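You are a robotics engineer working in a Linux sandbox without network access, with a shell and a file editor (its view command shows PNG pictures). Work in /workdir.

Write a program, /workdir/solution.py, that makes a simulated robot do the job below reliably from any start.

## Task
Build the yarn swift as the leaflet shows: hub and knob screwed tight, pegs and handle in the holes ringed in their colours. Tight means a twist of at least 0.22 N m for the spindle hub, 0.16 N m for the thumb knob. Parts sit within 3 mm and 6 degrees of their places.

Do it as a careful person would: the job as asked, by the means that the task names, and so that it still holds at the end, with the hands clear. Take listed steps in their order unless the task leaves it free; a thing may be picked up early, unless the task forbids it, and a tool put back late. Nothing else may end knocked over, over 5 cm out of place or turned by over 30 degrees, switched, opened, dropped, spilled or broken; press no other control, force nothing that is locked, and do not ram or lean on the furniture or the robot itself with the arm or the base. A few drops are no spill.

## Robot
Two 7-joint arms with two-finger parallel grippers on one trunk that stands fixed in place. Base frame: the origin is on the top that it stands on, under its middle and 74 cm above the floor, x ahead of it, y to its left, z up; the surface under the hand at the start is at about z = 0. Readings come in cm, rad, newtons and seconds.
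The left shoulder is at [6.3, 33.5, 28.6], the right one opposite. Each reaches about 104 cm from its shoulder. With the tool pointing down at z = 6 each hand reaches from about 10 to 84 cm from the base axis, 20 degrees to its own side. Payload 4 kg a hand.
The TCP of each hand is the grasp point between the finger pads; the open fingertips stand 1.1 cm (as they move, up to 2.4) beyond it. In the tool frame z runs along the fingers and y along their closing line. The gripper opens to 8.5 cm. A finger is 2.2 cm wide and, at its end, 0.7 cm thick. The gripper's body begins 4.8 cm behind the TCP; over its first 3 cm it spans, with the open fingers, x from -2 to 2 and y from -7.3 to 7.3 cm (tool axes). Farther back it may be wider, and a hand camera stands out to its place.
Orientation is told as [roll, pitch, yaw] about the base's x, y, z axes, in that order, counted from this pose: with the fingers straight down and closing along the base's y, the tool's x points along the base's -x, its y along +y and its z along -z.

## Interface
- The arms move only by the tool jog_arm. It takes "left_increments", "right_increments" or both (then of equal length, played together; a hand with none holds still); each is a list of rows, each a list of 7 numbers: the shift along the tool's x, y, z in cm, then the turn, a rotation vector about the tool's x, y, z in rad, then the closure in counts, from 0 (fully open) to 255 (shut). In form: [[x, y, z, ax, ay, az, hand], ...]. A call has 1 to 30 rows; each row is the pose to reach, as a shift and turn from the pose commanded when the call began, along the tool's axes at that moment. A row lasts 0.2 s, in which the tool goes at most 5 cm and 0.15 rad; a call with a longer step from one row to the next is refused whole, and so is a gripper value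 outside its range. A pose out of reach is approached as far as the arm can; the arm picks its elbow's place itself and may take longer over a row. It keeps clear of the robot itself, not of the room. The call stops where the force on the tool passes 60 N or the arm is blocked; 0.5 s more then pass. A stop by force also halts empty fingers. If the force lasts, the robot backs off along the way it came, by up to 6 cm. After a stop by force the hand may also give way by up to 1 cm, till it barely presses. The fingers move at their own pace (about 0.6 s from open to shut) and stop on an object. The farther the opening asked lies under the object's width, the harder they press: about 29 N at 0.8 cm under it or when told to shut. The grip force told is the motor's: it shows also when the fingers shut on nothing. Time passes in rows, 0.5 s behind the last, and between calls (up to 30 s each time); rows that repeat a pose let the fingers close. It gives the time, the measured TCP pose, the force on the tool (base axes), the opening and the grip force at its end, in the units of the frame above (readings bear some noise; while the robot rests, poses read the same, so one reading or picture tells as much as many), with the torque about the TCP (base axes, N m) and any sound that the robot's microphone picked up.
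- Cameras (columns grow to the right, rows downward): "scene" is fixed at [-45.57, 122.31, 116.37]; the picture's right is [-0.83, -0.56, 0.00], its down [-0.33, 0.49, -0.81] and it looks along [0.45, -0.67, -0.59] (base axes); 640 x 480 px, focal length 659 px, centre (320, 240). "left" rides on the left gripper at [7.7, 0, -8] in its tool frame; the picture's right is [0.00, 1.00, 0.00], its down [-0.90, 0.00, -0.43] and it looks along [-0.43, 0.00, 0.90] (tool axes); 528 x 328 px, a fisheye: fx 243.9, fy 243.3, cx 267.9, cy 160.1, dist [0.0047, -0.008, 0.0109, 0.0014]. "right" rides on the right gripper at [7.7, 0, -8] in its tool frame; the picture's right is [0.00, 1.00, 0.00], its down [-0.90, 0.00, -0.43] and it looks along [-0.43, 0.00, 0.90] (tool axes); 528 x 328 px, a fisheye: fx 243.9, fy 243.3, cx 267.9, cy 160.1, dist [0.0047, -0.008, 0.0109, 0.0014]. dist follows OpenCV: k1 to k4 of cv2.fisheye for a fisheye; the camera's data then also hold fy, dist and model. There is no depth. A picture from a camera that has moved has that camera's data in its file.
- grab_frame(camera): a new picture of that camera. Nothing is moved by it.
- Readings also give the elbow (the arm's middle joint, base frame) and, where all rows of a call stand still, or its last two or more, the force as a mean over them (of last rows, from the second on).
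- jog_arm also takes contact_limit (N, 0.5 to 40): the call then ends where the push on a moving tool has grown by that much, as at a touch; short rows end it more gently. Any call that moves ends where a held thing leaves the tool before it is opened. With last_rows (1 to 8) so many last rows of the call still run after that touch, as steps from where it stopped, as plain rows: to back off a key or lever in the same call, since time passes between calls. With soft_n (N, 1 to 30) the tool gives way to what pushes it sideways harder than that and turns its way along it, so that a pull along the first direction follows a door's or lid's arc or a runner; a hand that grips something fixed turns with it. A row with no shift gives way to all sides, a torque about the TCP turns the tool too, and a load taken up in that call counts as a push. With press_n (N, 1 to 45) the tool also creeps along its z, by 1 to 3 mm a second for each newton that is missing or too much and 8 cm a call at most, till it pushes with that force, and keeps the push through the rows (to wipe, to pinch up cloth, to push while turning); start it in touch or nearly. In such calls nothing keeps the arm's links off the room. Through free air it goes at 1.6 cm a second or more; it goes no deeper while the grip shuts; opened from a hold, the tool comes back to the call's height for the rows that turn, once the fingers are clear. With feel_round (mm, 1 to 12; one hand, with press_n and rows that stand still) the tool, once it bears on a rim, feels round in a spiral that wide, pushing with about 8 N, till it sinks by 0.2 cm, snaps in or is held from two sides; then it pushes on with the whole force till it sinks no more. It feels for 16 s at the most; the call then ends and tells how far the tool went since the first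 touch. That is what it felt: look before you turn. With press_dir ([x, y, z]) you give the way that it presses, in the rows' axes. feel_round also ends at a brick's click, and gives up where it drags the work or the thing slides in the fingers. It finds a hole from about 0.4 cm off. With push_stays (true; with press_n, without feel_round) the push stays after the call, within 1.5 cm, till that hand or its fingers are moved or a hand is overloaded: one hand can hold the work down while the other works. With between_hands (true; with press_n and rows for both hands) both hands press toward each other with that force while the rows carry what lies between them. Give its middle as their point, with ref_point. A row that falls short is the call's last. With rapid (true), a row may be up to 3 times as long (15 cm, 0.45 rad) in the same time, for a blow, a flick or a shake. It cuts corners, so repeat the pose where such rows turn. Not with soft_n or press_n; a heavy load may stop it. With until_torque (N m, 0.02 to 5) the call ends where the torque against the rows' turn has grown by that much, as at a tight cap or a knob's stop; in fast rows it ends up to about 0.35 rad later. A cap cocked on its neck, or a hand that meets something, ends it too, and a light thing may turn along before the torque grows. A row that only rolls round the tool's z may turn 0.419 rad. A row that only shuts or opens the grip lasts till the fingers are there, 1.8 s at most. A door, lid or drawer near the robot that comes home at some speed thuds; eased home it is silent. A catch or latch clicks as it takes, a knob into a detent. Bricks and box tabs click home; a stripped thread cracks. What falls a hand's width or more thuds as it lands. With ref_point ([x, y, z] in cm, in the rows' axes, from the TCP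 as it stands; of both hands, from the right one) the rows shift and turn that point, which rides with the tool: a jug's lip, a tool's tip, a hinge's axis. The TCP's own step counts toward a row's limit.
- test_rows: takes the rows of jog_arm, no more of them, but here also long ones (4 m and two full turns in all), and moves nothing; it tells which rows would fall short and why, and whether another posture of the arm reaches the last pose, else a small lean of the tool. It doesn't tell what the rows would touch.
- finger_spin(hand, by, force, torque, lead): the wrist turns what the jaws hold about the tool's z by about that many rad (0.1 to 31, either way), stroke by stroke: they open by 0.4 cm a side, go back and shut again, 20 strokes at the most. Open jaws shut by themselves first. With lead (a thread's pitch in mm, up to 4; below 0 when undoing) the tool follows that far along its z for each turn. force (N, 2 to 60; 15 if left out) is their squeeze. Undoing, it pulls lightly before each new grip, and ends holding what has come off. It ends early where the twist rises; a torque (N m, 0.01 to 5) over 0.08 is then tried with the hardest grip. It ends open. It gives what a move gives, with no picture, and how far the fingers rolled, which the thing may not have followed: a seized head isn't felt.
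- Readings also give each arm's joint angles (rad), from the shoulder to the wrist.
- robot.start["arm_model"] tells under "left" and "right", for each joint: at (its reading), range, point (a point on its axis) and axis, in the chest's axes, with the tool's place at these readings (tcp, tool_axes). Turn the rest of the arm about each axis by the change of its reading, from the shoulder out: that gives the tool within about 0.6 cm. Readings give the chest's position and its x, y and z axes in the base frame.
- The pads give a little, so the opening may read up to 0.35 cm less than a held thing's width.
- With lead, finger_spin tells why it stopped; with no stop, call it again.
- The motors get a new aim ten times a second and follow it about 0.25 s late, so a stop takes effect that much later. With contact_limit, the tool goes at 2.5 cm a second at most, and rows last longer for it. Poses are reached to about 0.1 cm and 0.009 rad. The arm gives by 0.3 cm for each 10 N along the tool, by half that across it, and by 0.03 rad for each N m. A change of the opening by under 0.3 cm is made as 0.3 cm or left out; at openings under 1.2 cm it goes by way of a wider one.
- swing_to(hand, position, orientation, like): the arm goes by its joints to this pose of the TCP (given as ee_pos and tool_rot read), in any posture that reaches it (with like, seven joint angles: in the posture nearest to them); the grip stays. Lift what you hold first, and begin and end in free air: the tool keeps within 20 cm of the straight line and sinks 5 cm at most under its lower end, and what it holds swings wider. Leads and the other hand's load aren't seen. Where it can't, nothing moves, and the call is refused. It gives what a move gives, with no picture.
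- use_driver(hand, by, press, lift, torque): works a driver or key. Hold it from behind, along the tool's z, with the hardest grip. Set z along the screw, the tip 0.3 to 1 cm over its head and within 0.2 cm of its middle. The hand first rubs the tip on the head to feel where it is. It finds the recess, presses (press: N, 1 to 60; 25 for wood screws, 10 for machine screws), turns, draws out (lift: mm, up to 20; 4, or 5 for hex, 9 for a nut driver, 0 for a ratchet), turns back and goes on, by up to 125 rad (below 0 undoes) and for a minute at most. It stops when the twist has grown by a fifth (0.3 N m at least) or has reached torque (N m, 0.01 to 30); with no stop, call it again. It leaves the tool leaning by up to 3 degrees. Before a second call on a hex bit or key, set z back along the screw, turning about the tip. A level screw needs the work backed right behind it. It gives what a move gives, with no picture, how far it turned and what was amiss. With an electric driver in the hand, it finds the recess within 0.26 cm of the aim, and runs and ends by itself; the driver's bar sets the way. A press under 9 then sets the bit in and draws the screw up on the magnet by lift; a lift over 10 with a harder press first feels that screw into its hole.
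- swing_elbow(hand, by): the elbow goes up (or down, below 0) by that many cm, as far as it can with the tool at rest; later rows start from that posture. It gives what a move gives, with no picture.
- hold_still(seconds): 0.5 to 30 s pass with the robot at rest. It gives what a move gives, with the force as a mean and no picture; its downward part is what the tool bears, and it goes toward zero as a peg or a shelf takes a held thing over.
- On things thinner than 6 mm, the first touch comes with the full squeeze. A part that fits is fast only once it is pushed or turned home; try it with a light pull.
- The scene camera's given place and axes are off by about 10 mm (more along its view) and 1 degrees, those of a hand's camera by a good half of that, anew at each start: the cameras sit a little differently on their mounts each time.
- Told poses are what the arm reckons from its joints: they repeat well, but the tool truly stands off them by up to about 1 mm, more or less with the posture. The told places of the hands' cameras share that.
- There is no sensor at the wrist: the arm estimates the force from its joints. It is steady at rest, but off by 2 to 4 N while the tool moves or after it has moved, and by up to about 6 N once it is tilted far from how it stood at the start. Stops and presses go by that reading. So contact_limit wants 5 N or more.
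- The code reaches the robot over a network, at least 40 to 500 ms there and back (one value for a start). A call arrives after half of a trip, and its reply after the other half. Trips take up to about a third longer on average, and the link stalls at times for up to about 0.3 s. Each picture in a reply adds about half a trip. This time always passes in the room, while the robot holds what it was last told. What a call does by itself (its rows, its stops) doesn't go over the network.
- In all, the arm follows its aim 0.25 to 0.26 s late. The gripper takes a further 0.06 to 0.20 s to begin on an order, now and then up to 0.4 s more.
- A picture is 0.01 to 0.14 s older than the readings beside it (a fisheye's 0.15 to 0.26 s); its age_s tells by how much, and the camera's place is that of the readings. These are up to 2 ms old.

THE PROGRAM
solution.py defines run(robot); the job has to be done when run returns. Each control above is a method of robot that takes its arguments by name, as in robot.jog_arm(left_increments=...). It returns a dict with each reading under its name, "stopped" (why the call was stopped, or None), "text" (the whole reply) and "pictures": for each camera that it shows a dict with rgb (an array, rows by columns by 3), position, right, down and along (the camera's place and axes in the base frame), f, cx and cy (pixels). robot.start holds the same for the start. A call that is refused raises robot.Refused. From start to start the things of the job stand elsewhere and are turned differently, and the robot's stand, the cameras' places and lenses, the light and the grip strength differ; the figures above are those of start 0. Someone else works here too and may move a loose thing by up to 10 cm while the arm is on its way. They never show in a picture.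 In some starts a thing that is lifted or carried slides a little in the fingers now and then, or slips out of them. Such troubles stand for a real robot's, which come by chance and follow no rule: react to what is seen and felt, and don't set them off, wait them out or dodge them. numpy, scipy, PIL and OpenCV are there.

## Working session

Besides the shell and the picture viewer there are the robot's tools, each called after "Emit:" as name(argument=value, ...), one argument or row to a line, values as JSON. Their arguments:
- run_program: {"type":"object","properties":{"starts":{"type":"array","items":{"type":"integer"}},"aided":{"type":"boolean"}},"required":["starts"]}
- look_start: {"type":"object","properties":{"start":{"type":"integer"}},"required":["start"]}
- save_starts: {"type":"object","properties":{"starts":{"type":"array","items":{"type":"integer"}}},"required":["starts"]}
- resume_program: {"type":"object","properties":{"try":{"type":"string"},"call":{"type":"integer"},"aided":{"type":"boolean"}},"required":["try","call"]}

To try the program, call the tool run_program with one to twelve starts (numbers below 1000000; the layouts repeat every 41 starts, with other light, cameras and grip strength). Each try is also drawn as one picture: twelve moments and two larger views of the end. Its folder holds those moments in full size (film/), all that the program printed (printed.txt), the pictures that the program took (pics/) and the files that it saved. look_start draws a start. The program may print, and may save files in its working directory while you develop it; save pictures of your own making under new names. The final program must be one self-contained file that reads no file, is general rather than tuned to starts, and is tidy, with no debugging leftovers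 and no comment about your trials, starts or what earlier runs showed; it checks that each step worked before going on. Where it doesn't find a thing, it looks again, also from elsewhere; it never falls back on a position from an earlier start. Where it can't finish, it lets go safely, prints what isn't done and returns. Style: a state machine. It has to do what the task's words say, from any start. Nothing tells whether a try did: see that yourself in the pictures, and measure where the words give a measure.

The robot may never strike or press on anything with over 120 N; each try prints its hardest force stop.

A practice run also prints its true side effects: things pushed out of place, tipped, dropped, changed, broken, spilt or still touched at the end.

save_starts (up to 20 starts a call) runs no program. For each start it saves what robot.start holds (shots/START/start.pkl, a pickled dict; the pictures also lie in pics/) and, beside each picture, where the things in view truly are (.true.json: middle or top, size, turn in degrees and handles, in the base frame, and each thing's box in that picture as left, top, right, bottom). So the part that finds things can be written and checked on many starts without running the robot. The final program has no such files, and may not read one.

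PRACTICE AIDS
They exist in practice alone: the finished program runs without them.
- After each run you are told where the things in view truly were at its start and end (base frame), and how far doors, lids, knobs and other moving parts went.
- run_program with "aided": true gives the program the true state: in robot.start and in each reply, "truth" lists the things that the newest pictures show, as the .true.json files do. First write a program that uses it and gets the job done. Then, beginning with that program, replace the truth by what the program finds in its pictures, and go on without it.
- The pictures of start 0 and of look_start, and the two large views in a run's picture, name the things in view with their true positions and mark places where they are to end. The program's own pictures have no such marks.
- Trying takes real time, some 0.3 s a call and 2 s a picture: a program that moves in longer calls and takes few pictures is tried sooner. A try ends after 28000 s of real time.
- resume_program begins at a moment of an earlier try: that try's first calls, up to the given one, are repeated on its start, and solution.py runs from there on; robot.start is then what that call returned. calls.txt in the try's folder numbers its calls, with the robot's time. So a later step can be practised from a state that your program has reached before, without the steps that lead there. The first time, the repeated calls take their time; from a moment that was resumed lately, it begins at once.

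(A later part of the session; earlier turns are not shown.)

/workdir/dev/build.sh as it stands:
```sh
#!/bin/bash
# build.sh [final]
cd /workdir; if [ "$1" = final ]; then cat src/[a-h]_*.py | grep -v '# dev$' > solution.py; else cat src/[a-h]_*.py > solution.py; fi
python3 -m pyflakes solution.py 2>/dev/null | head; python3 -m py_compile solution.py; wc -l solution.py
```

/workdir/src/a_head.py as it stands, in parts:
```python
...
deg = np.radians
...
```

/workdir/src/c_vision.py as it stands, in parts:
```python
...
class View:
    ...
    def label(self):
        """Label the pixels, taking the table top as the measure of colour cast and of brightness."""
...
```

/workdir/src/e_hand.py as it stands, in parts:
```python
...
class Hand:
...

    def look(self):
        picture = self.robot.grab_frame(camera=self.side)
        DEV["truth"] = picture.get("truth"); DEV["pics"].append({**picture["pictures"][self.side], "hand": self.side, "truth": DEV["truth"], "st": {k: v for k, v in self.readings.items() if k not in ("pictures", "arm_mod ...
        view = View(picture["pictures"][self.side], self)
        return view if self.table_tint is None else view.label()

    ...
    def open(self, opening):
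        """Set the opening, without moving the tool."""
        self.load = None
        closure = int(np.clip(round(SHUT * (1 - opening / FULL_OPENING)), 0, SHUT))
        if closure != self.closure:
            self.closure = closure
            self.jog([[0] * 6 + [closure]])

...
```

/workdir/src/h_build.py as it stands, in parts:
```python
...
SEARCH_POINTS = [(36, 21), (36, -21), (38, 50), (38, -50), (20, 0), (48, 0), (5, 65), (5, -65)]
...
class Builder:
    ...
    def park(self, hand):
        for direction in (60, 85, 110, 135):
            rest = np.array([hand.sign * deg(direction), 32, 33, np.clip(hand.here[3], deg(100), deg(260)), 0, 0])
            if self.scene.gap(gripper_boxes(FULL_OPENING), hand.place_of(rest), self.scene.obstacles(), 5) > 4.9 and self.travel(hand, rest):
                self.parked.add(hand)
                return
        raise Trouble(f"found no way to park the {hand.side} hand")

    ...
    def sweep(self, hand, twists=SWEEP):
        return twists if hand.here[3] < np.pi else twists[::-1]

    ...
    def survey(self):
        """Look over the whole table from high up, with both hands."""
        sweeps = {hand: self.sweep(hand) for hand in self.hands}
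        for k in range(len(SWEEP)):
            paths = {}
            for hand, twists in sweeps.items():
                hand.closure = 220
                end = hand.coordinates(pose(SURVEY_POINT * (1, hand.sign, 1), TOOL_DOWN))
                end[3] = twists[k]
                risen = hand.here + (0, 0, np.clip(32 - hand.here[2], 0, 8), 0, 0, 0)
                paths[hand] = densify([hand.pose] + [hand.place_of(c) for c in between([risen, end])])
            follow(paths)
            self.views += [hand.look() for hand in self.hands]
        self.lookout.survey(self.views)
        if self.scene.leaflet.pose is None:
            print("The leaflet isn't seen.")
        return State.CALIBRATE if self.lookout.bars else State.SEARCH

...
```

```bash
cd /workdir; sed -n 270,520p src/h_build.py; for s in 0 3 12 28; do echo == $s; cat runs/018_start$s/log.txt | cut -c1-250; done
```

```text
    def aim(self, goals):
        """The tool pose that brings the load, as it is held now, to the nearest of the goals that has room."""
        hand, scene = self.hand, self.scene
        options = [(cost + 2 * norm(rotvec(inverse(hand.load.pose) @ move.goal)), move)
                   for cost, move in scene.goal_costs(self.move._replace(hold=hand.hold), goals)]
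        obstacles = scene.obstacles(hand.load)
        for _, move in sorted(options, key=lambda option: option[0]):
            if scene.drop_room(move, obstacles) < np.inf:
                self.move = move
                return move.goal @ inverse(move.hold)
        return None

    def approach(self, tool, height):
        """Hold the load at that height above its goal."""
        hand, above = self.hand, shifted(tool, UP * height)
        change = inverse(hand.pose) @ above
        if norm(rotvec(change)) < 0.1 and norm(change[:3, 3]) < 4:
            hand.follow([pose(np.r_[above[:2, 3], max(above[2, 3], hand.pose[2, 3] - 1)], above[:3, :3]), above], 1.0)
        elif not self.travel(hand, hand.coordinates(above)):
            raise Trouble(f"found no way to bring the {hand.load.name} into line")

    def let_go(self):
        hand = self.hand
        hand.open(self.move.width + 1.0)
        hand.follow([shifted(hand.pose, UP * 1.0), shifted(hand.pose, UP * LOOK_HEIGHT)], 2.0)

    def set_down(self):
        """Lower the load onto the table, let go of it and see where it stands."""
        hand, part, goal = self.hand, self.hand.load, self.move.goal
        self.measure_hold()
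        if self.lookout.lost:
            note("   something is gone")  # dev
        if part.shape.is_turned:
            rotation = righted(part.pose, np.pi / 2 * (goal[2, 2] < 0.7))
            middle = apply(goal, part.shape.middle)
            goals = [(0.0, resting(part.shape, turn(UP * yaw) @ rotation, *middle[:2])) for yaw in deg(np.arange(0, 360, 30))]
        else:
            goals = [(0.0, goal)]
        tool = self.aim(goals)
        if tool is None:
            tool = shifted(hand.pose, -UP * part.cloud[:, 2].min())
        self.approach(tool, 1.2)
        short = hand.probe(shifted(tool, -UP * 0.6), 5.5, 0.2) - 0.6
        note("   set down", short)  # dev
        if short > 1.0:
            raise Trouble(f"the {part.name} met something {short:.1f} cm above the table")
        self.let_go()
        part.pose = shifted(part.pose, -UP * part.cloud[:, 2].min())
        part.pose = resting(part.shape, self.move.goal[:3, :3], *part.middle[:2])
        if not self.lookout.confirm(part, self.observe(part)):
            part.lose()
            self.lookout.seek(self.views, 0.72)
        elif self.fitting:
            self.build_in(part)
            self.scene.site = part.pose
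        return State.PLAN

    def insert(self):
        """Line the load up with its place, seen in one picture with it, and lower it there by feel."""
        hand, part, step, scene = self.hand, self.hand.load, self.todo[0], self.scene
        way_in = step.entry - step.thread
        for attempt in range(3):
            for height in (way_in + 0.8, way_in + 0.3):
                self.measure_hold()
                self.track_swift()
                seats = scene.seats(step, part)
                tool = self.aim(seats if part.shape.is_turned else [min(seats, key=lambda seat: abs(wrap(azimuth(seat[1][:, 0]) - part.yaw)))])
                if tool is None or step.thread and tool[2, 2] > -0.975:
                    raise Trouble(f"the {part.name} has turned too far in the fingers")
                self.approach(tool, height)
            note("   over", (hand.pose[:3, 3] - tool[:3, 3]))  # dev
            short = self.lower(tool, step)
            if short < 0.35:
                return State.SCREW if step.thread else State.CHECK
            hand.follow([shifted(hand.pose, UP * (way_in + 1.5 - short))], 0.7)
        raise Trouble(f"the {part.name} doesn't go into its place")

    def lower(self, tool, step):
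        """Lower the load by touch, feeling round where it bears on a rim; returns how far it stays above its place."""
        hand = self.hand
        short = hand.probe(shifted(tool, -UP * 0.7), 5.5, 0.25) - 0.7
        note("   lowered", short, hand.reading("ft_force"))  # dev
        for _ in range(2):
            if short > 0.25:
                hand.jog(hand.rows([hand.pose] * 5), press_n=7, feel_round=3, press_dir=list(-hand.pose[2, :3]))
                short = hand.pose[2, 3] - tool[2, 3]
                note("   felt", short, hand.pose[:2, 3] - tool[:2, 3])  # dev
        return short

    def screw(self):
        """Turn the part down its thread stroke by stroke, pressing so that the foot stays put, and tighten it."""
        hand, part, step = self.hand, self.hand.load, self.todo[0]
        seat, axis = self.scene.place(step), part.pose[:3, 3]
        width, low, _ = GRIPS[part.name]
        turned = 0.0
        while turned < 2 * np.pi * (10 * step.thread + 5):
            angle = min(STROKE, hand.here[3] - TWIST_LOW)
            before = hand.here[3]
            stop = self.stroke(angle, until_torque=0.25) if angle > 0.3 else None
            turned += before - hand.here[3]
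            note("   stroke", np.degrees(before - hand.here[3]), "turns", turned / 2 / np.pi, "at", hand.pose[:3, 3], hand.reading("ft_force"), hand.reading("torque"), hand.opening)  # dev
            if stop and self.tighten(step):
                return State.CHECK
            height = seat[2, 3] + max(0.0, step.thread - 0.1 * turned / (2 * np.pi)) + low + fingertip(width)
            self.regrip(height, width)
        raise Trouble(f"the {part.name} doesn't get tight")

    def stroke(self, angle, press=PRESS, **options):
        """Turn the load clockwise about its upright axis, pressing down."""
        hand = self.hand
        axis = pose(hand.load.pose[:3, 3])
        count = int(angle / ROW_TURN) + 1
        poses = [axis @ flat_pose(0, 0, 0, -angle * k / count) @ inverse(axis) @ hand.pose for k in range(1, count + 1)]
        return hand.jog(hand.rows(poses), press_n=press, press_dir=list(-hand.pose[2, :3]), **options)

    def regrip(self, height, width):
        """Let go, roll back by whole eighths of a turn and grip again, straight from above."""
        hand, part = self.hand, self.hand.load
        hand.open(width + 1.3)
        yaw = tool_angles(hand.pose)[0]
        hand.follow([tool_pose((*part.pose[:2, 3], height), yaw)], 0.5)
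        back = deg(45) * int((TWIST_HIGH - hand.here[3]) / deg(45))
        count = int(back / 0.41) + 1
        hand.jog([[0, 0, 0, 0, 0, -back * k / count, hand.closure] for k in range(1, count + 1)])
        hand.grip(part, width)
        part.pose = pose((*hand.pose[:2, 3], height - fingertip(width) - GRIPS[part.name][1]), righted(part.pose))
        hand.hold = inverse(hand.pose) @ part.pose

    def tighten(self, step):
        hand = self.hand
        for k in range(10):
            if hand.here[3] < TWIST_LOW:
                return False
            self.stroke(0.08)
            if DEV["truth"] and k % 2: hand.look(); note("      ", [(t["name"][:5], t["yaw"], t["centre"][2]) for t in DEV["truth"] if t["name"] in (step.part, "studded foot bar", "lower arm")])  # dev
            note("   tighten", hand.pose[:3, 3], hand.reading("ft_force"), hand.reading("torque"))  # dev
            if hand.reading("torque")[2] > 2 * step.tight:
                return True
        return False

    def check(self):
        """Let go, and see that the part sits in its place."""
        part, step, scene = self.hand.load, self.todo[0], self.scene
        self.let_go()
        self.observe(part)
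        self.track_swift()
        place = scene.place(step)
        if not part.shape.is_turned:
            place = place @ flat_pose(0, 0, 0, np.pi * (abs(wrap(azimuth(place[:, 0]) - part.yaw)) > np.pi / 2))
        height = self.lookout.height_over(part, place, self.views)
        if height is None:
            part.lose()
            raise Trouble(f"the {part.name} isn't in its place")
        if height > 0.28:
            raise Trouble(f"the {part.name} sits {height:.1f} cm too high")
        part.pose = flat_pose(*place[:3, 3], part.yaw)
        self.build_in(part)
        return State.PLAN

    # ------------------------------------------------------------ the end

    def inspect(self):
        """Look at the whole swift from two sides: are the pegs and the handle in, and the arms over the foot bars?"""
        scene = self.scene
        hand = self.nearest_hand(scene.site[:3, 3])
        self.use(hand)
        hand.open(1.2)
        self.views = [hand.look() for twist in self.sweep(hand, deg([110, 230])) if self.hover(hand, scene.site[:3, 3], 30, twist)]
        self.track_swift()
        for part in scene.built[8:]:
            score, sight = likeness(part, self.views, scene.things)
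            note("   inspect", part.name, score, sight)  # dev
            if sight > 0.3 and score < 0.35:
                scene.built.remove(part)
                scene.loose.append(part)
                self.todo.append(part.step)
                part.lose()
        if self.todo:
            raise Trouble("something has come out of its hole")
        note("   askew", np.degrees(self.askew))  # dev
        if abs(self.askew) > deg(2.5) and self.shifts < 8:
            return State.ALIGN
        self.park(hand)
        return State.DONE

    @property
    def askew(self):
        return wrap(self.scene.part("lower arm").yaw - self.scene.built[0].yaw, np.pi)

    def align(self):
        """Turn the arms about the spindle till they lie over the foot bars."""
        scene = self.scene
        self.shifts += 1

        def turned_by(angle):
            return scene.site @ flat_pose(0, 0, 0, angle) @ inverse(scene.site)

        arms = [scene.part(name) for name in ("lower arm", "upper arm")]
        angle = np.clip(-self.askew, -0.4, 0.4)
        if not any(self.choose(arm, [(0.0, turned_by(angle) @ arm.pose)], lifted=False) for arm in arms):
            raise Trouble("found no way to turn the arms")
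        if self.take():
            hand, angle = self.hand, np.clip(-self.askew, -0.4, 0.4)
            hand.load = None
            hand.follow([turned_by(angle * k / 8) @ hand.pose for k in range(1, 9)])
            self.lookout.move_swift(self.lookout.riders("lower arm") + self.lookout.riders("upper arm"), turned_by(angle))
            self.let_go()
        return State.PLAN

    # ------------------------------------------------------------ when something goes wrong

    def recover(self):
        """Put down what is held, or else get clear and look again."""
        hand = self.hand
        if hand is None:
            return State.SURVEY
        if hand.load:
            part, self.fitting = hand.load, False
            hand.probe(shifted(hand.pose, UP * 5), 15, 0.5)
            lying = part.shape.is_turned and (part.name == "skein peg" or part.pose[2, 2] < 0.5)
            if self.aim(self.scene.spots(part, lying)) is not None:
                return State.CARRY
            raise Trouble(f"found no place to put the {part.name} down")
        if hand.opening > 0.45 and hand.closure == SHUT:
            hand.open(hand.opening + 1.0)
        hand.probe(shifted(hand.pose, UP * np.clip(16 - hand.pose[2, 3], 0, LOOK_HEIGHT)), 15, 0.5)
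        return State.SEARCH

    def give_up(self):
        """Lower what is held till it rests, let go of it, and draw back."""
        hand = self.hand
        if hand and hand.load:
            hand.probe(shifted(hand.pose, -UP * hand.load.cloud[:, 2].min()), 6, 0.5)
            self.let_go()
        if hand:
            self.park(hand)
        return State.DONE


def run(robot):
    DEV["log"] = open("log.txt", "w")  # dev
    try: Builder(robot).run()  # dev
    except Exception: import traceback; note(traceback.format_exc()); print(traceback.format_exc()[-600:])  # dev
    import pickle; pickle.dump(DEV["pics"], open("out.pkl", "wb")); return  # dev
    Builder(robot).run()
== 0
   0.0 SURVEY studded foot bar
  15.1 find upper arm 0.97 [ 28.71 -20.15   1.1 ] [upper [ 0.11 -0.05  0.  ] y0.2 tilt 0.0/0]
  15.1 find lower arm 0.91 [35.73 29.41  1.1 ] [lower [ 0.03 -0.19  0.  ] y0.3 tilt 0.0/0]
  15.1 find block 0.97 [ 33.31 -31.06   1.2 ] [peg [0.11 0.04 0.  ] y-0.4 tilt 0.0/0]
  15.1 find studded foot bar 0.99 [25.34 -2.87  2.05] [studded [ 0.04 -0.07 -0.05] y-0.3 tilt 0.0/0]
  15.1 find cross foot bar 0.89 [31.9  11.81  1.35] [cross [ 0.   -0.19 -0.05] y-0.0 tilt 0.0/0]
  15.1 find spindle hub 0.87 [40.42 43.09  1.77] [spindle [-0.08 -0.11 -0.03]  tilt 90.0/90]
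  15.1 find thumb knob 0.89 [ 24.16 -41.51   1.15] [thumb [ 0.16  0.09 -0.05]  tilt 0.0/0]
  15.1 find winding handle 0.87 [ 18.11 -32.94   2.65] [winding [ 0.21  0.06 -0.05]  tilt 0.0/0]
  15.1 find bearing ring 0.88 [50.96 36.33  0.4 ] [bearing [ 0.06 -0.07  0.  ]  tilt 0.0/0]
  15.1 find bearing ring 0.83 [17.63 36.78  0.4 ] [bearing [-0.07 -0.12  0.  ]  tilt 0.0/0]
  15.1 CALIBRATE studded foot bar
  76.7 mount left [-0.18 -0.19 -0.07] [-0.08  0.28  0.07] 0.9
  76.7 mount right [-0.15 -0.56 -0.21] [-0.74  0.24  0.06] 0.9
  76.7 SEARCH studded foot bar
  76.7 Traceback (most recent call last):
  File "solution.py", line 2020, in run
    try: Builder(robot).run()  # dev
         ~~~~~~~~~~~~~~~~~~^^
  File "solution.py", line 1544, in run
    state = getattr(self, state.name.lower())()
  File "solution.py", line 1650, in search
    points = [self.scene.site[:3, 3]] * self.swift_lost + points + SEARCH_POINTS
              ~~~~~~~~~~~~~~~^^^^^^^
TypeError: 'NoneType' object is not subscriptable

== 3
   0.0 SURVEY studded foot bar
  12.6 find upper arm 0.98 [ 44.41 -22.76   1.1 ] [upper [-0.09 -0.06  0.  ] y-0.3 tilt 0.0/0]
  12.6 find lower arm 0.91 [25.05 19.66  1.1 ] [lower [ 0.05 -0.04  0.  ] y0.0 tilt 0.0/0]
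  12.6 find block 0.95 [ 34.35 -33.04   1.2 ] [peg [-0.15 -0.04  0.  ] y-0.0 tilt 0.0/0]
  12.6 find studded foot bar 0.99 [32.71 -0.36  2.05] [studded [-0.09 -0.06 -0.05] y-0.5 tilt 0.0/0]
  12.6 find cross foot bar 0.99 [45.51  0.8   1.35] [cross [ 0.01 -0.   -0.05] y0.3 tilt 0.0/0]
  12.6 find spindle hub 0.91 [24.73 31.94  1.77] [spindle [ 0.03 -0.06 -0.03]  tilt 90.0/90]
  12.6 find thumb knob 0.88 [ 34.17 -42.16   1.15] [thumb [-0.23 -0.06 -0.05]  tilt 0.0/0]
  12.6 find winding handle 0.9 [ 42.69 -15.02   2.65] [winding [-0.11 -0.02 -0.05]  tilt 0.0/0]
  12.6 find bearing ring 0.97 [13.23 38.84  0.4 ] [bearing [-0.07  0.14  0.  ]  tilt 0.0/0]
  12.6 find bearing ring 0.97 [20.54  5.49  0.4 ] [bearing [-0.16 -0.01  0.  ]  tilt 0.0/0]
  12.6 CALIBRATE studded foot bar
  61.2 mount left [ 0.14 -0.01 -0.55] [-0.5  -0.47  0.72] 0.9
  61.2 mount right [ 0.09 -0.49  0.28] [-0.38  0.55  0.18] 0.9
  61.2 SEARCH studded foot bar
  61.2 Traceback (most recent call last):
  File "solution.py", line 2020, in run
    try: Builder(robot).run()  # dev
         ~~~~~~~~~~~~~~~~~~^^
  File "solution.py", line 1544, in run
    state = getattr(self, state.name.lower())()
  File "solution.py", line 1650, in search
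    points = [self.scene.site[:3, 3]] * self.swift_lost + points + SEARCH_POINTS
              ~~~~~~~~~~~~~~~^^^^^^^
TypeError: 'NoneType' object is not subscriptable

== 12
   0.0 SURVEY studded foot bar
  15.2 find upper arm 0.97 [ 29.42 -11.84   1.1 ] [upper [-0.08  0.06  0.  ] y0.3 tilt 0.0/0]
  15.2 find lower arm 0.92 [32.38 38.78  1.1 ] [lower [ 0.08 -0.12  0.  ] y-0.2 tilt 0.0/0]
  15.2 find block 0.99 [ 33.38 -26.72   1.2 ] [peg [-0.12  0.08  0.  ] y0.0 tilt 0.0/0]
  15.2 find studded foot bar 0.98 [30.61  4.67  2.05] [studded [-0.09 -0.13 -0.05] y0.3 tilt 0.0/0]
  15.2 find cross foot bar 0.91 [39.19 20.29  1.35] [cross [-0.01 -0.21 -0.05] y-0.2 tilt 0.0/0]
  15.2 find spindle hub 0.87 [22.04 49.26  1.77] [spindle [ 0.24  0.06 -0.03]  tilt 90.0/90]
  15.2 find thumb knob 0.89 [ 16.06 -27.37   1.15] [thumb [ 0.06  0.13 -0.05]  tilt 0.0/0]
  15.2 find winding handle 0.88 [ 48.55 -29.38   2.65] [winding [-0.25  0.12 -0.05]  tilt 0.0/0]
  15.2 find bearing ring 1.0 [45.42 29.87  0.4 ] [bearing [ 0.02 -0.03 -0.  ]  tilt 0.0/0]
  15.2 find bearing ring 0.99 [30.64 31.84  0.4 ] [bearing [ 0.04 -0.06  0.  ]  tilt 0.0/0]
  15.2 CALIBRATE studded foot bar
  15.2 TROUBLE CALIBRATE found no way to park the right hand
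  15.2 RECOVER studded foot bar
  15.2 SURVEY studded foot bar
  35.7 find upper arm 0.97 [ 29.43 -11.87   1.1 ] [upper [-0.07  0.03  0.  ] y0.4 tilt 0.0/0]
  35.7 find lower arm 0.92 [32.38 38.77  1.1 ] [lower [ 0.08 -0.13  0.  ] y-0.2 tilt 0.0/0]
  35.7 CALIBRATE studded foot bar
  35.7 TROUBLE CALIBRATE found no way to park the right hand
  35.7 RECOVER studded foot bar
  35.7 SURVEY studded foot bar
  56.1 find upper arm 0.97 [ 29.43 -11.88   1.1 ] [upper [-0.07  0.02  0.  ] y0.4 tilt 0.0/0]
  56.1 find lower arm 0.85 [32.39 38.79  1.1 ] [lower [ 0.09 -0.11  0.  ] y-0.2 tilt 0.0/0]
  56.1 CALIBRATE studded foot bar
  56.1 TROUBLE CALIBRATE found no way to park the right hand
  56.1 RECOVER studded foot bar
  56.1 SURVEY studded foot bar
  78.6 find upper arm 0.97 [ 29.43 -11.88   1.1 ] [upper [-0.07  0.02  0.  ] y0.4 tilt 0.0/0]
  78.6 find lower arm 0.78 [32.4  38.81  1.1 ] [lower [ 0.1  -0.09  0.  ] y-0.3 tilt 0.0/0]
  78.6 CALIBRATE studded foot bar
  78.6 TROUBLE CALIBRATE found no way to park the right hand
  78.6 RECOVER studded foot bar
  78.6 SURVEY studded foot bar
 105.6 find upper arm 0.97 [ 29.43 -11.88   1.1 ] [upper [-0.07  0.02  0.  ] y0.4 tilt 0.0/0]
 105.6 find lower arm 0.82 [32.39 38.8   1.1 ] [lower [ 0.09 -0.1   0.  ] y-0.3 tilt 0.0/0]
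 105.6 CALIBRATE studded foot bar
 105.6 TROUBLE CALIBRATE found no way to park the right hand
 105.6 RECOVER studded foot bar
 105.6 SURVEY studded foot bar
 135.5 find upper arm 0.97 [ 29.43 -11.88   1.1 ] [upper [-0.07  0.02  0.  ] y0.4 tilt 0.0/0]
 135.5 find lower arm 0.82 [32.39 38.79  1.1 ] [lower [ 0.09 -0.11  0.  ] y-0.3 tilt 0.0/0]
 135.5 CALIBRATE studded foot bar
 135.5 TROUBLE CALIBRATE found no way to park the right hand
 135.5 RECOVER studded foot bar
 135.5 SURVEY studded foot bar
 167.7 find upper arm 0.97 [ 29.43 -11.88   1.1 ] [upper [-0.07  0.02  0.  ] y0.4 tilt 0.0/0]
 167.7 find lower arm 0.81 [32.39 38.8   1.1 ] [lower [ 0.09 -0.1   0.  ] y-0.3 tilt 0.0/0]
 167.7 CALIBRATE studded foot bar
 167.7 TROUBLE CALIBRATE found no way to park the right hand
 167.7 RECOVER studded foot bar
 167.7 SURVEY studded foot bar
 201.7 find upper arm 0.97 [ 29.42 -11.87   1.1 ] [upper [-0.08  0.03  0.  ] y0.4 tilt 0.0/0]
 201.7 find lower arm 0.68 [32.4 38.8  1.1] [lower [ 0.1 -0.1  0. ] y-0.3 tilt 0.0/0]
 201.7 CALIBRATE studded foot bar
 201.7 TROUBLE CALIBRATE found no way to park the right hand
 201.7 RECOVER studded foot bar
 201.7 SURVEY studded foot bar
 239.8 find upper arm 0.97 [ 29.41 -11.87   1.1 ] [upper [-0.09  0.03  0.  ] y0.4 tilt 0.0/0]
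 239.8 find lower arm 0.71 [32.4 38.8  1.1] [lower [ 0.1 -0.1  0. ] y-0.3 tilt 0.0/0]
 239.8 CALIBRATE studded foot bar
 239.8 TROUBLE CALIBRATE found no way to park the right hand
 239.8 GIVE_UP studded foot bar
== 28
   0.0 SURVEY studded foot bar
  13.3 find upper arm 0.97 [ 28.95 -12.19   1.1 ] [upper [0.05 0.01 0.  ] y0.1 tilt 0.0/0]
  13.3 find lower arm 0.94 [32.55 38.74  1.1 ] [lower [ 0.05 -0.06  0.  ] y0.2 tilt 0.0/0]
  13.3 find block 0.97 [ 30.65 -21.58   1.2 ] [peg [0.05 0.02 0.  ] y-0.2 tilt 0.0/0]
  13.3 find studded foot bar 0.98 [36.77 19.56  2.05] [studded [ 0.07 -0.04 -0.05] y-0.3 tilt 0.0/0]
  13.3 find cross foot bar 0.99 [29.44 56.27  1.35] [cross [ 0.04 -0.03 -0.05] y-0.0 tilt 0.0/0]
  13.3 find spindle hub 0.93 [15.73 12.69  1.77] [spindle [ 0.03 -0.01 -0.03]  tilt 90.0/90]
  13.3 find thumb knob 0.87 [35.07 -1.84  1.15] [thumb [ 0.07 -0.04 -0.05]  tilt 0.0/0]
  13.3 find winding handle 0.82 [ 33.28 -27.23   2.65] [winding [-0.02  0.07 -0.05]  tilt 0.0/0]
  13.3 find bearing ring 1.0 [48.03 44.73  0.4 ] [bearing [0.13 0.13 0.  ]  tilt 0.0/0]
  13.3 find bearing ring 1.0 [54.45 50.63  0.4 ] [bearing [0.15 0.13 0.  ]  tilt 0.0/0]
  13.3 CALIBRATE studded foot bar
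  13.3 TROUBLE CALIBRATE found no way to park the right hand
  13.3 RECOVER studded foot bar
  13.3 SURVEY studded foot bar
  29.7 find upper arm 0.97 [ 28.96 -12.18   1.1 ] [upper [0.06 0.02 0.  ] y-0.1 tilt 0.0/0]
  29.7 find lower arm 0.94 [32.62 38.77  1.1 ] [lower [ 0.12 -0.03  0.  ] y0.1 tilt 0.0/0]
  29.7 CALIBRATE studded foot bar
  29.7 TROUBLE CALIBRATE found no way to park the right hand
  29.7 RECOVER studded foot bar
  29.7 SURVEY studded foot bar
  45.9 find upper arm 0.97 [ 28.94 -12.18   1.1 ] [upper [0.04 0.02 0.  ] y-0.1 tilt 0.0/0]
  45.9 find lower arm 0.82 [32.65 38.79  1.1 ] [lower [ 0.15 -0.01  0.  ] y0.1 tilt 0.0/0]
  45.9 CALIBRATE studded foot bar
  45.9 TROUBLE CALIBRATE found no way to park the right hand
  45.9 RECOVER studded foot bar
  45.9 SURVEY studded foot bar
  64.8 find upper arm 0.97 [ 28.94 -12.18   1.1 ] [upper [0.04 0.02 0.  ] y-0.1 tilt 0.0/0]
  64.8 find lower arm 0.85 [32.65 38.78  1.1 ] [lower [ 0.15 -0.02  0.  ] y0.1 tilt 0.0/0]
  64.8 CALIBRATE studded foot bar
  64.8 TROUBLE CALIBRATE found no way to park the right hand
  64.8 RECOVER studded foot bar
  64.8 SURVEY studded foot bar
  85.2 find upper arm 0.97 [ 28.94 -12.18   1.1 ] [upper [0.04 0.02 0.  ] y-0.1 tilt 0.0/0]
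  85.2 find lower arm 0.8 [32.65 38.78  1.1 ] [lower [ 0.15 -0.02  0.  ] y0.1 tilt 0.0/0]
  85.2 CALIBRATE studded foot bar
  85.2 TROUBLE CALIBRATE found no way to park the right hand
  85.2 RECOVER studded foot bar
  85.2 SURVEY studded foot bar
 110.9 find upper arm 0.97 [ 28.94 -12.18   1.1 ] [upper [0.04 0.02 0.  ] y-0.0 tilt 0.0/0]
 110.9 find lower arm 0.82 [32.65 38.78  1.1 ] [lower [ 0.15 -0.02  0.  ] y0.1 tilt 0.0/0]
 110.9 CALIBRATE studded foot bar
 110.9 TROUBLE CALIBRATE found no way to park the right hand
 110.9 RECOVER studded foot bar
 110.9 SURVEY studded foot bar
 138.4 find upper arm 0.97 [ 28.94 -12.18   1.1 ] [upper [0.04 0.02 0.  ] y-0.0 tilt 0.0/0]
 138.4 find lower arm 0.83 [32.65 38.78  1.1 ] [lower [ 0.15 -0.02  0.  ] y0.1 tilt 0.0/0]
 138.4 CALIBRATE studded foot bar
 138.4 TROUBLE CALIBRATE found no way to park the right hand
 138.4 RECOVER studded foot bar
 138.4 SURVEY studded foot bar
 166.8 find upper arm 0.97 [ 28.94 -12.18   1.1 ] [upper [0.04 0.02 0.  ] y-0.0 tilt 0.0/0]
 166.8 find lower arm 0.8 [32.65 38.78  1.1 ] [lower [ 0.15 -0.02  0.  ] y0.1 tilt 0.0/0]
 166.8 CALIBRATE studded foot bar
 166.8 TROUBLE CALIBRATE found no way to park the right hand
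 166.8 RECOVER studded foot bar
 166.8 SURVEY studded foot bar
 198.8 find upper arm 0.97 [ 28.94 -12.18   1.1 ] [upper [0.04 0.02 0.  ] y-0.0 tilt 0.0/0]
 198.8 find lower arm 0.75 [32.64 38.79  1.1 ] [lower [ 0.14 -0.01  0.  ] y0.1 tilt 0.0/0]
 198.8 CALIBRATE studded foot bar
 198.8 TROUBLE CALIBRATE found no way to park the right hand
 198.8 GIVE_UP studded foot bar
```

```bash
cd /workdir; python3 - <<'E'
import re
p='src/h_build.py'; s=open(p).read()
s=s.replace("""        points = [self.scene.site[:3, 3]] * self.swift_lost + points + SEARCH_POINTS
""","""        points = ([self.scene.site[:3, 3]] if self.swift_lost else []) + points + SEARCH_POINTS
""")
s=s.replace("""rest = np.array([hand.sign * deg(direction), 32, 33,""","""rest = np.array([hand.sign * deg(direction), 32, 36,""")
s=s.replace("""        sweeps = {hand: self.sweep(hand) for hand in self.hands}
""","""        sweeps, self.views = {hand: self.sweep(hand) for hand in self.hands}, []
""")
s=s.replace("""            self.views += [hand.look() for hand in self.hands]
        self.lookout.survey""","""            self.views += [hand.look(labelled=False) for hand in self.hands]
        self.parked.clear()
        self.lookout.survey""")
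open(p,'w').write(s)
p='src/e_hand.py'; s=open(p).read()
s=s.replace("def look(self):","def look(self, labelled=True):").replace("return view if self.table_tint is None else view.label()","return view.label() if labelled else view")
open(p,'w').write(s)
p='src/g_watch.py'; s=open(p).read()
s=s.replace("""        scene = self.scene
        for hand in scene.hands:
            hand.table_tint""","""        scene = self.scene
        for part in [scene.leaflet, scene.block, *scene.loose]:
            part.pose = part.last_seen = part.hole = None
        for hand in scene.hands:
            hand.table_tint""")
open(p,'w').write(s)
E
dev/build.sh; cat dev/dv.py dev/mont.py; ls runs | tail -30; df -h /workdir | tail -1
```

```text
2026 solution.py
import sys,glob,pickle,json,time
sys.path.insert(0,'/workdir/dev')
from mont import mont,load
import numpy as np
np.set_printoptions(precision=3,suppress=True,linewidth=200)
def src(*names):
    g={'__name__':'sol'}
    for f in sorted(glob.glob('/workdir/src/*.py')):
        if f.split('/')[-1][0] in names[0]: exec(compile(open(f).read(),f,'exec'),g)
    return g
def truths(o):
    T={}
    for p in o:
        for t in p['truth'] or []: T[(t['name'],tuple(t['centre']))]=t
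    return list(T.values())
def tpose(S,t):
    n=t['name'].replace('yarn swift leaflet','leaflet'); sh=S['SHAPES'][n]
    yaw=np.radians(t['yaw'])+(np.pi/2 if n in('leaflet','peg block') else 0)
    R=S['turn']([0,0,yaw])
    if t['tilt']>45: R=R@S['turn']([0,np.pi/2,0])
    c=np.array(t['centre'],float)
    T=S['pose'](c-R@sh.middle,R)
    T[2,3]+=t['foot_top_z'][0]-S['apply'](T,sh.corners)[:,2].min()
    return n,T
class FH: pass
def views_of(S,o,tint_from=None):
    H={}
    for h in('left','right'):
        ps=[p for p in o if p['hand']==h]
        if not ps: continue
        f=FH(); f.side=h; f.correction=np.eye(4); M=[]
        for p in ps:
            st=p['st']; tool=S['pose'](st[h+'_ee_pos'],S['Rotation'].from_euler('xyz',st[h+'_tool_rot']).as_matrix()@S['TOOL_DOWN'])
            M.append(S['inverse'](tool)@S['camera_pose'](p))
        M=np.array(M); f.told_mount=S['pose'](M[:,:3,3].mean(0),S['Rotation'].from_matrix(M[:,:3,:3]).mean().as_matrix()); H[h]=f
    V=[]
    for p in o:
        f=H[p['hand']]; f.opening=p['st'][p['hand']+'_width']; V.append(S['View'](p,f))
    for h,f in H.items(): f.table_tint=S['table_tint']([v for v in V if v.hand is f])
    for v in V: v.label()
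    return V,H
COL=np.array([(90,130,220),(110,60,30),(240,170,100),(255,240,0),(0,170,0),(0,200,200),(255,0,0),(230,230,230),(0,0,0),(170,255,170),(255,0,255),(120,0,120),(0,0,0)],np.uint8)
import cv2
def overlay(v,outs,k=2):
    im=cv2.resize(v.rgb.astype(np.uint8),None,fx=k,fy=k,interpolation=cv2.INTER_CUBIC)
    for o in outs:
        if o.view is not v or not len(o.points): continue
        P=v.project(o.points@o.part.pose[:3,:3].T+o.part.pose[:3,3])
        for q,c in((o.found,(0,255,0)),(P,(255,0,255))):
            for a in ((q+.5)*k).astype(int):
                if 0<=a[0]<im.shape[1] and 0<=a[1]<im.shape[0]: im[a[1],a[0]]=c
    return im
import pickle,sys,glob,numpy as np,cv2
from PIL import Image
def last(k=1): return sorted(glob.glob('/workdir/runs/*'))[-k]
def load(d=None): return pickle.load(open((d or last())+'/out.pkl','rb'))
def mont(ims,cols=3,scale=1.,name='/workdir/dev/a.png',labels=None):
    a=[np.ascontiguousarray(cv2.resize(np.ascontiguousarray(i),None,fx=scale,fy=scale,interpolation=cv2.INTER_CUBIC)) for i in ims]
    H=max(i.shape[0] for i in a);W=max(i.shape[1] for i in a)
    a=[np.pad(i,((0,H-i.shape[0]),(0,W-i.shape[1]),(0,0))) for i in a]
    if labels:
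        for i,l in zip(a,labels): cv2.putText(i,str(l),(4,14),0,0.5,(255,0,255),1)
    while len(a)%cols: a.append(a[0]*0)
    Image.fromarray(np.vstack([np.hstack(a[i:i+cols]) for i in range(0,len(a),cols)])).save(name)
if __name__=='__main__':
    o=load(); idx=[int(k) for k in sys.argv[3:]] or range(len(o))
    mont([o[k]['rgb'] for k in idx],int(sys.argv[1]),float(sys.argv[2]),labels=[f"{k} {o[k].get('tag','')}" for k in idx])
010_start0
011_start0
012_start0
013_start0
014_start0
015_start0
015_start11
015_start15
015_start2
015_start22
015_start8
016_start15
016_start2
016_start8
017_start11
017_start13
017_start15
017_start2
017_start20
017_start22
017_start23
017_start24
017_start3
017_start4
017_start7
017_start8
018_start0
018_start12
018_start28
018_start3
/dev/vda        252G  2.0G   80G   3% /
```

Emit:
run_program(
  starts=[0,3,12,28],
  aided=true,
)

```text
start 0: the program ran to its end; ended at 668 s after 281 calls; force stops 0; side effects: none; picture: runs/019_start0/film.png
truly, at the start (base frame, cm): studded foot bar middle [25.3, -2.8, 2.1], turned -14.0 degrees; cross foot bar middle [31.9, 12.0, 1.4], turned -162.0 degrees; bearing ring middle [50.9, 36.4, 0.4], turned 87.0 degrees; bearing ring middle [17.7, 36.9, 0.4], turned 12.0 degrees; lower arm middle [35.7, 29.6, 1.1], turned 179.0 degrees; upper arm middle [28.6, -20.1, 1.1], turned -16.0 degrees; skein peg middle [28.7, -31.2, 5.8], turned 2.0 degrees; skein peg middle [33.2, -31.1, 5.8], turned 2.0 degrees; skein peg middle [37.7, -30.9, 5.8], turned 2.0 degrees; skein peg middle [42.2, -30.8, 5.8], turned 2.0 degrees; winding handle middle [17.9, -33.0, 2.7], turned 123.0 degrees; spindle hub middle [40.5, 43.2, 1.8], turned 40.0 degrees; thumb knob middle [24.0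, -41.6, 1.2], turned 84.0 degrees; yarn swift leaflet middle [65.6, 1.3, 13.3], turned -87.0 degrees; peg block middle [33.2, -31.1, 1.2], turned -88.0 degrees
truly, at the end (base frame, cm): studded foot bar middle [44.0, -11.9, 2.1], turned -9.0 degrees; cross foot bar middle [44.0, -11.9, 1.4], turned -99.0 degrees; bearing ring middle [50.9, 36.4, 0.4], turned 87.0 degrees; bearing ring middle [17.7, 36.9, 0.4], turned 12.0 degrees; lower arm middle [35.7, 29.6, 1.1], turned 179.0 degrees; upper arm middle [28.6, -21.8, 1.1], turned -20.0 degrees; skein peg middle [28.7, -31.3, 5.8], turned -1.0 degrees; skein peg middle [33.2, -31.4, 5.8], turned -1.0 degrees; skein peg middle [37.6, -31.4, 5.8], turned -1.0 degrees; skein peg middle [42.1, -31.5, 5.8], turned -1.0 degrees; winding handle middle [17.9, -33.0, 2.7], turned 123.0 degrees; spindle hub middle [44.0, -11.9, 7.4], turned 154.0 degrees; thumb knob middle [24.0, -41.6, 1.2], turned 84.0 degrees
PICK: the spindle hub isn't where it was
PICK: the spindle hub isn't where it was
SCREW: the spindle hub doesn't get tight
SET_DOWN: the spindle hub met something 3.0 cm above the table
SET_DOWN: the spindle hub met something 3.1 cm above the table
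SET_DOWN: the spindle hub met something 3.1 cm above the table
SET_DOWN: the spindle hub met something 3.1 cm above the table
SET_DOWN: the spindle hub met something 3.2 cm above the table
SET_DOWN: the spindle hub met something 3.1 cm above the table
Not done: spindle hub, bearing ring, lower arm, upper arm, bearing ring, thumb knob, skein peg, skein peg, skein peg, skein peg, winding handle

start 3: the program ran to its end; ended at 614 s after 339 calls; force stops 0; side effects: none; picture: runs/019_start3/film.png
truly, at the start (base frame, cm): studded foot bar middle [32.8, -0.3, 2.1], turned -84.0 degrees; cross foot bar middle [45.5, 0.8, 1.4], turned 113.0 degrees; bearing ring middle [13.3, 38.7, 0.4], turned -152.0 degrees; bearing ring middle [20.7, 5.5, 0.4], turned 118.0 degrees; lower arm middle [25.0, 19.7, 1.1], turned 176.0 degrees; upper arm middle [44.5, -22.7, 1.1], turned -3.0 degrees; skein peg middle [30.0, -33.0, 5.8], turned 0.0 degrees; skein peg middle [34.5, -33.0, 5.8], turned 0.0 degrees; skein peg middle [39.0, -33.0, 5.8], turned 0.0 degrees; skein peg middle [43.5, -33.0, 5.8], turned 0.0 degrees; winding handle middle [42.8, -15.0, 2.7], turned 73.0 degrees; spindle hub middle [24.7, 32.0, 1.8], turned -92.0 degrees; thumb knob middle [34.4, -42.1, 1.2], turned -72.0 degrees; yarn swift leaflet middle [65.4, 3.9, 13.3], turned -92.0 degrees; peg block middle [34.5, -33.0, 1.2], turned -90.0 degrees
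truly, at the end (base frame, cm): studded foot bar middle [38.0, 8.3, 2.1], turned -175.0 degrees; cross foot bar middle [38.0, 8.3, 1.4], turned 95.0 degrees; bearing ring middle [13.3, 38.7, 0.4], turned -152.0 degrees; bearing ring middle [20.7, 5.5, 0.4], turned 118.0 degrees; lower arm middle [25.3, 21.8, 1.1], turned -175.0 degrees; upper arm middle [44.5, -22.7, 1.1], turned -3.0 degrees; skein peg middle [30.0, -33.0, 5.8], turned 0.0 degrees; skein peg middle [34.5, -33.0, 5.8], turned 0.0 degrees; skein peg middle [39.0, -33.0, 5.8], turned 0.0 degrees; skein peg middle [43.5, -33.0, 5.8], turned 0.0 degrees; winding handle middle [42.8, -15.0, 2.7], turned 73.0 degrees; spindle hub middle [38.0, 8.3, 7.4], turned 158.0 degrees; thumb knob middle [34.4, -42.1, 1.2], turned -72.0 degrees
SCREW: the spindle hub doesn't get tight
SET_DOWN: the spindle hub met something 3.1 cm above the table
SET_DOWN: the spindle hub met something 3.1 cm above the table
SET_DOWN: the spindle hub met something 3.2 cm above the table
SET_DOWN: the spindle hub met something 3.2 cm above the table
SET_DOWN: the spindle hub met something 3.2 cm above the table
SET_DOWN: the spindle hub met something 3.2 cm above the table
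SET_DOWN: the spindle hub met something 3.2 cm above the table
SET_DOWN: the spindle hub met something 3.2 cm above the table
Not done: spindle hub, bearing ring, lower arm, upper arm, bearing ring, thumb knob, skein peg, skein peg, skein peg, skein peg, winding handle

start 12: the program ran to its end; ended at 715 s after 295 calls; force stops 4, the hardest at 64 N; side effects: none; picture: runs/019_start12/film.png
truly, at the start (base frame, cm): studded foot bar middle [30.7, 4.8, 2.1], turned 165.0 degrees; cross foot bar middle [39.2, 20.5, 1.4], turned -8.0 degrees; bearing ring middle [45.4, 29.9, 0.4], turned -88.0 degrees; bearing ring middle [30.6, 31.9, 0.4], turned 162.0 degrees; lower arm middle [32.3, 38.9, 1.1], turned 1.0 degrees; upper arm middle [29.5, -11.9, 1.1], turned -168.0 degrees; skein peg middle [29.3, -25.3, 5.8], turned -20.0 degrees; skein peg middle [33.5, -26.8, 5.8], turned -20.0 degrees; skein peg middle [37.7, -28.3, 5.8], turned -20.0 degrees; skein peg middle [42.0, -29.8, 5.8], turned -20.0 degrees; winding handle middle [48.8, -29.5, 2.7], turned -127.0 degrees; spindle hub middle [21.8, 49.2, 1.8], turned -6.0 degrees; thumb knob middle [16.0, -27.5, 1.2], turned -68.0 degrees; peg block middle [33.5, -26.8, 1.2], turned -110.0 degrees; yarn swift leaflet middle [64.8, 5.8, 13.3], turned -93.0 degrees
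truly, at the end (base frame, cm): studded foot bar middle [39.9, 0.2, 2.1], turned -18.0 degrees; cross foot bar middle [39.9, 0.2, 1.4], turned 73.0 degrees; bearing ring middle [45.4, 29.9, 0.4], turned -88.0 degrees; bearing ring middle [30.6, 31.9, 0.4], turned 162.0 degrees; lower arm middle [32.3, 38.9, 1.1], turned 1.0 degrees; upper arm middle [30.4, -14.6, 1.1], turned -178.0 degrees; skein peg middle [29.3, -25.3, 5.8], turned -20.0 degrees; skein peg middle [33.5, -26.8, 5.8], turned -20.0 degrees; skein peg middle [37.7, -28.3, 5.8], turned -20.0 degrees; skein peg middle [42.0, -29.8, 5.8], turned -20.0 degrees; winding handle middle [48.8, -29.5, 2.7], turned -127.0 degrees; spindle hub middle [39.9, 0.2, 7.4], turned -161.0 degrees; thumb knob middle [16.0, -27.5, 1.2], turned -68.0 degrees
SCREW: the spindle hub doesn't get tight
SET_DOWN: the spindle hub met something 3.1 cm above the table
SET_DOWN: the spindle hub met something 3.1 cm above the table
SET_DOWN: the spindle hub met something 3.2 cm above the table
SET_DOWN: the spindle hub met something 3.2 cm above the table
SET_DOWN: the spindle hub met something 3.2 cm above the table
SET_DOWN: the spindle hub met something 3.2 cm above the table
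SET_DOWN: the spindle hub met something 3.1 cm above the table
SET_DOWN: the spindle hub met something 3.1 cm above the table
Not done: spindle hub, bearing ring, lower arm, upper arm, bearing ring, thumb knob, skein peg, skein peg, skein peg, skein peg, winding handle

start 28: the program ran to its end; ended at 1401 s after 673 calls; force stops 0; side effects: none; picture: runs/019_start28/film.png
truly, at the start (base frame, cm): studded foot bar middle [36.7, 19.6, 2.1], turned -140.0 degrees; cross foot bar middle [29.4, 56.3, 1.4], turned 42.0 degrees; bearing ring middle [54.3, 50.5, 0.4], turned 96.0 degrees; bearing ring middle [47.9, 44.6, 0.4], turned 41.0 degrees; lower arm middle [32.5, 38.8, 1.1], turned -1.0 degrees; upper arm middle [28.9, -12.2, 1.1], turned -2.0 degrees; skein peg middle [26.1, -21.2, 5.8], turned -4.0 degrees; skein peg middle [30.6, -21.6, 5.8], turned -4.0 degrees; skein peg middle [35.1, -21.9, 5.8], turned -4.0 degrees; skein peg middle [39.6, -22.2, 5.8], turned -4.0 degrees; winding handle middle [33.3, -27.3, 2.7], turned 61.0 degrees; spindle hub middle [15.7, 12.7, 1.8], turned 14.0 degrees; thumb knob middle [35.0, -1.8, 1.2], turned 142.0 degrees; yarn swift leaflet middle [59.8, 13.4, 13.3], turned -88.0 degrees; peg block middle [30.6, -21.6, 1.2], turned -94.0 degrees
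truly, at the end (base frame, cm): studded foot bar middle [29.3, 14.6, 2.1], turned -121.0 degrees; cross foot bar middle [29.3, 14.6, 1.4], turned -31.0 degrees; bearing ring middle [54.3, 50.5, 0.4], turned 96.0 degrees; bearing ring middle [47.9, 44.6, 0.4], turned 41.0 degrees; lower arm middle [32.5, 38.8, 1.1], turned -1.0 degrees; upper arm middle [28.9, -12.2, 1.1], turned -2.0 degrees; skein peg middle [26.1, -21.2, 5.8], turned -4.0 degrees; skein peg middle [30.6, -21.6, 5.8], turned -4.0 degrees; skein peg middle [35.1, -21.9, 5.8], turned -4.0 degrees; skein peg middle [39.6, -22.2, 5.8], turned -4.0 degrees; winding handle middle [33.3, -27.3, 2.7], turned 61.0 degrees; spindle hub middle [29.3, 14.6, 7.4], turned 14.0 degrees; thumb knob middle [35.0, -1.8, 1.2], turned 142.0 degrees
INSERT: the swift isn't where it stood
INSERT: the swift isn't where it stood
INSERT: the swift isn't where it stood
INSERT: the swift isn't where it stood
SCREW: the spindle hub doesn't get tight
SCREW: the spindle hub doesn't get tight
INSERT: the swift isn't where it stood
INSERT: the swift isn't where it stood
INSERT: the swift isn't where it stood
INSERT: the swift isn't where it stood
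INSERT: the swift isn't where it stood
INSERT: the swift isn't where it stood
INSERT: the swift isn't where it stood
Not done: spindle hub, bearing ring, lower arm, upper arm, bearing ring, thumb knob, skein peg, skein peg, skein peg, skein peg, winding handle
```

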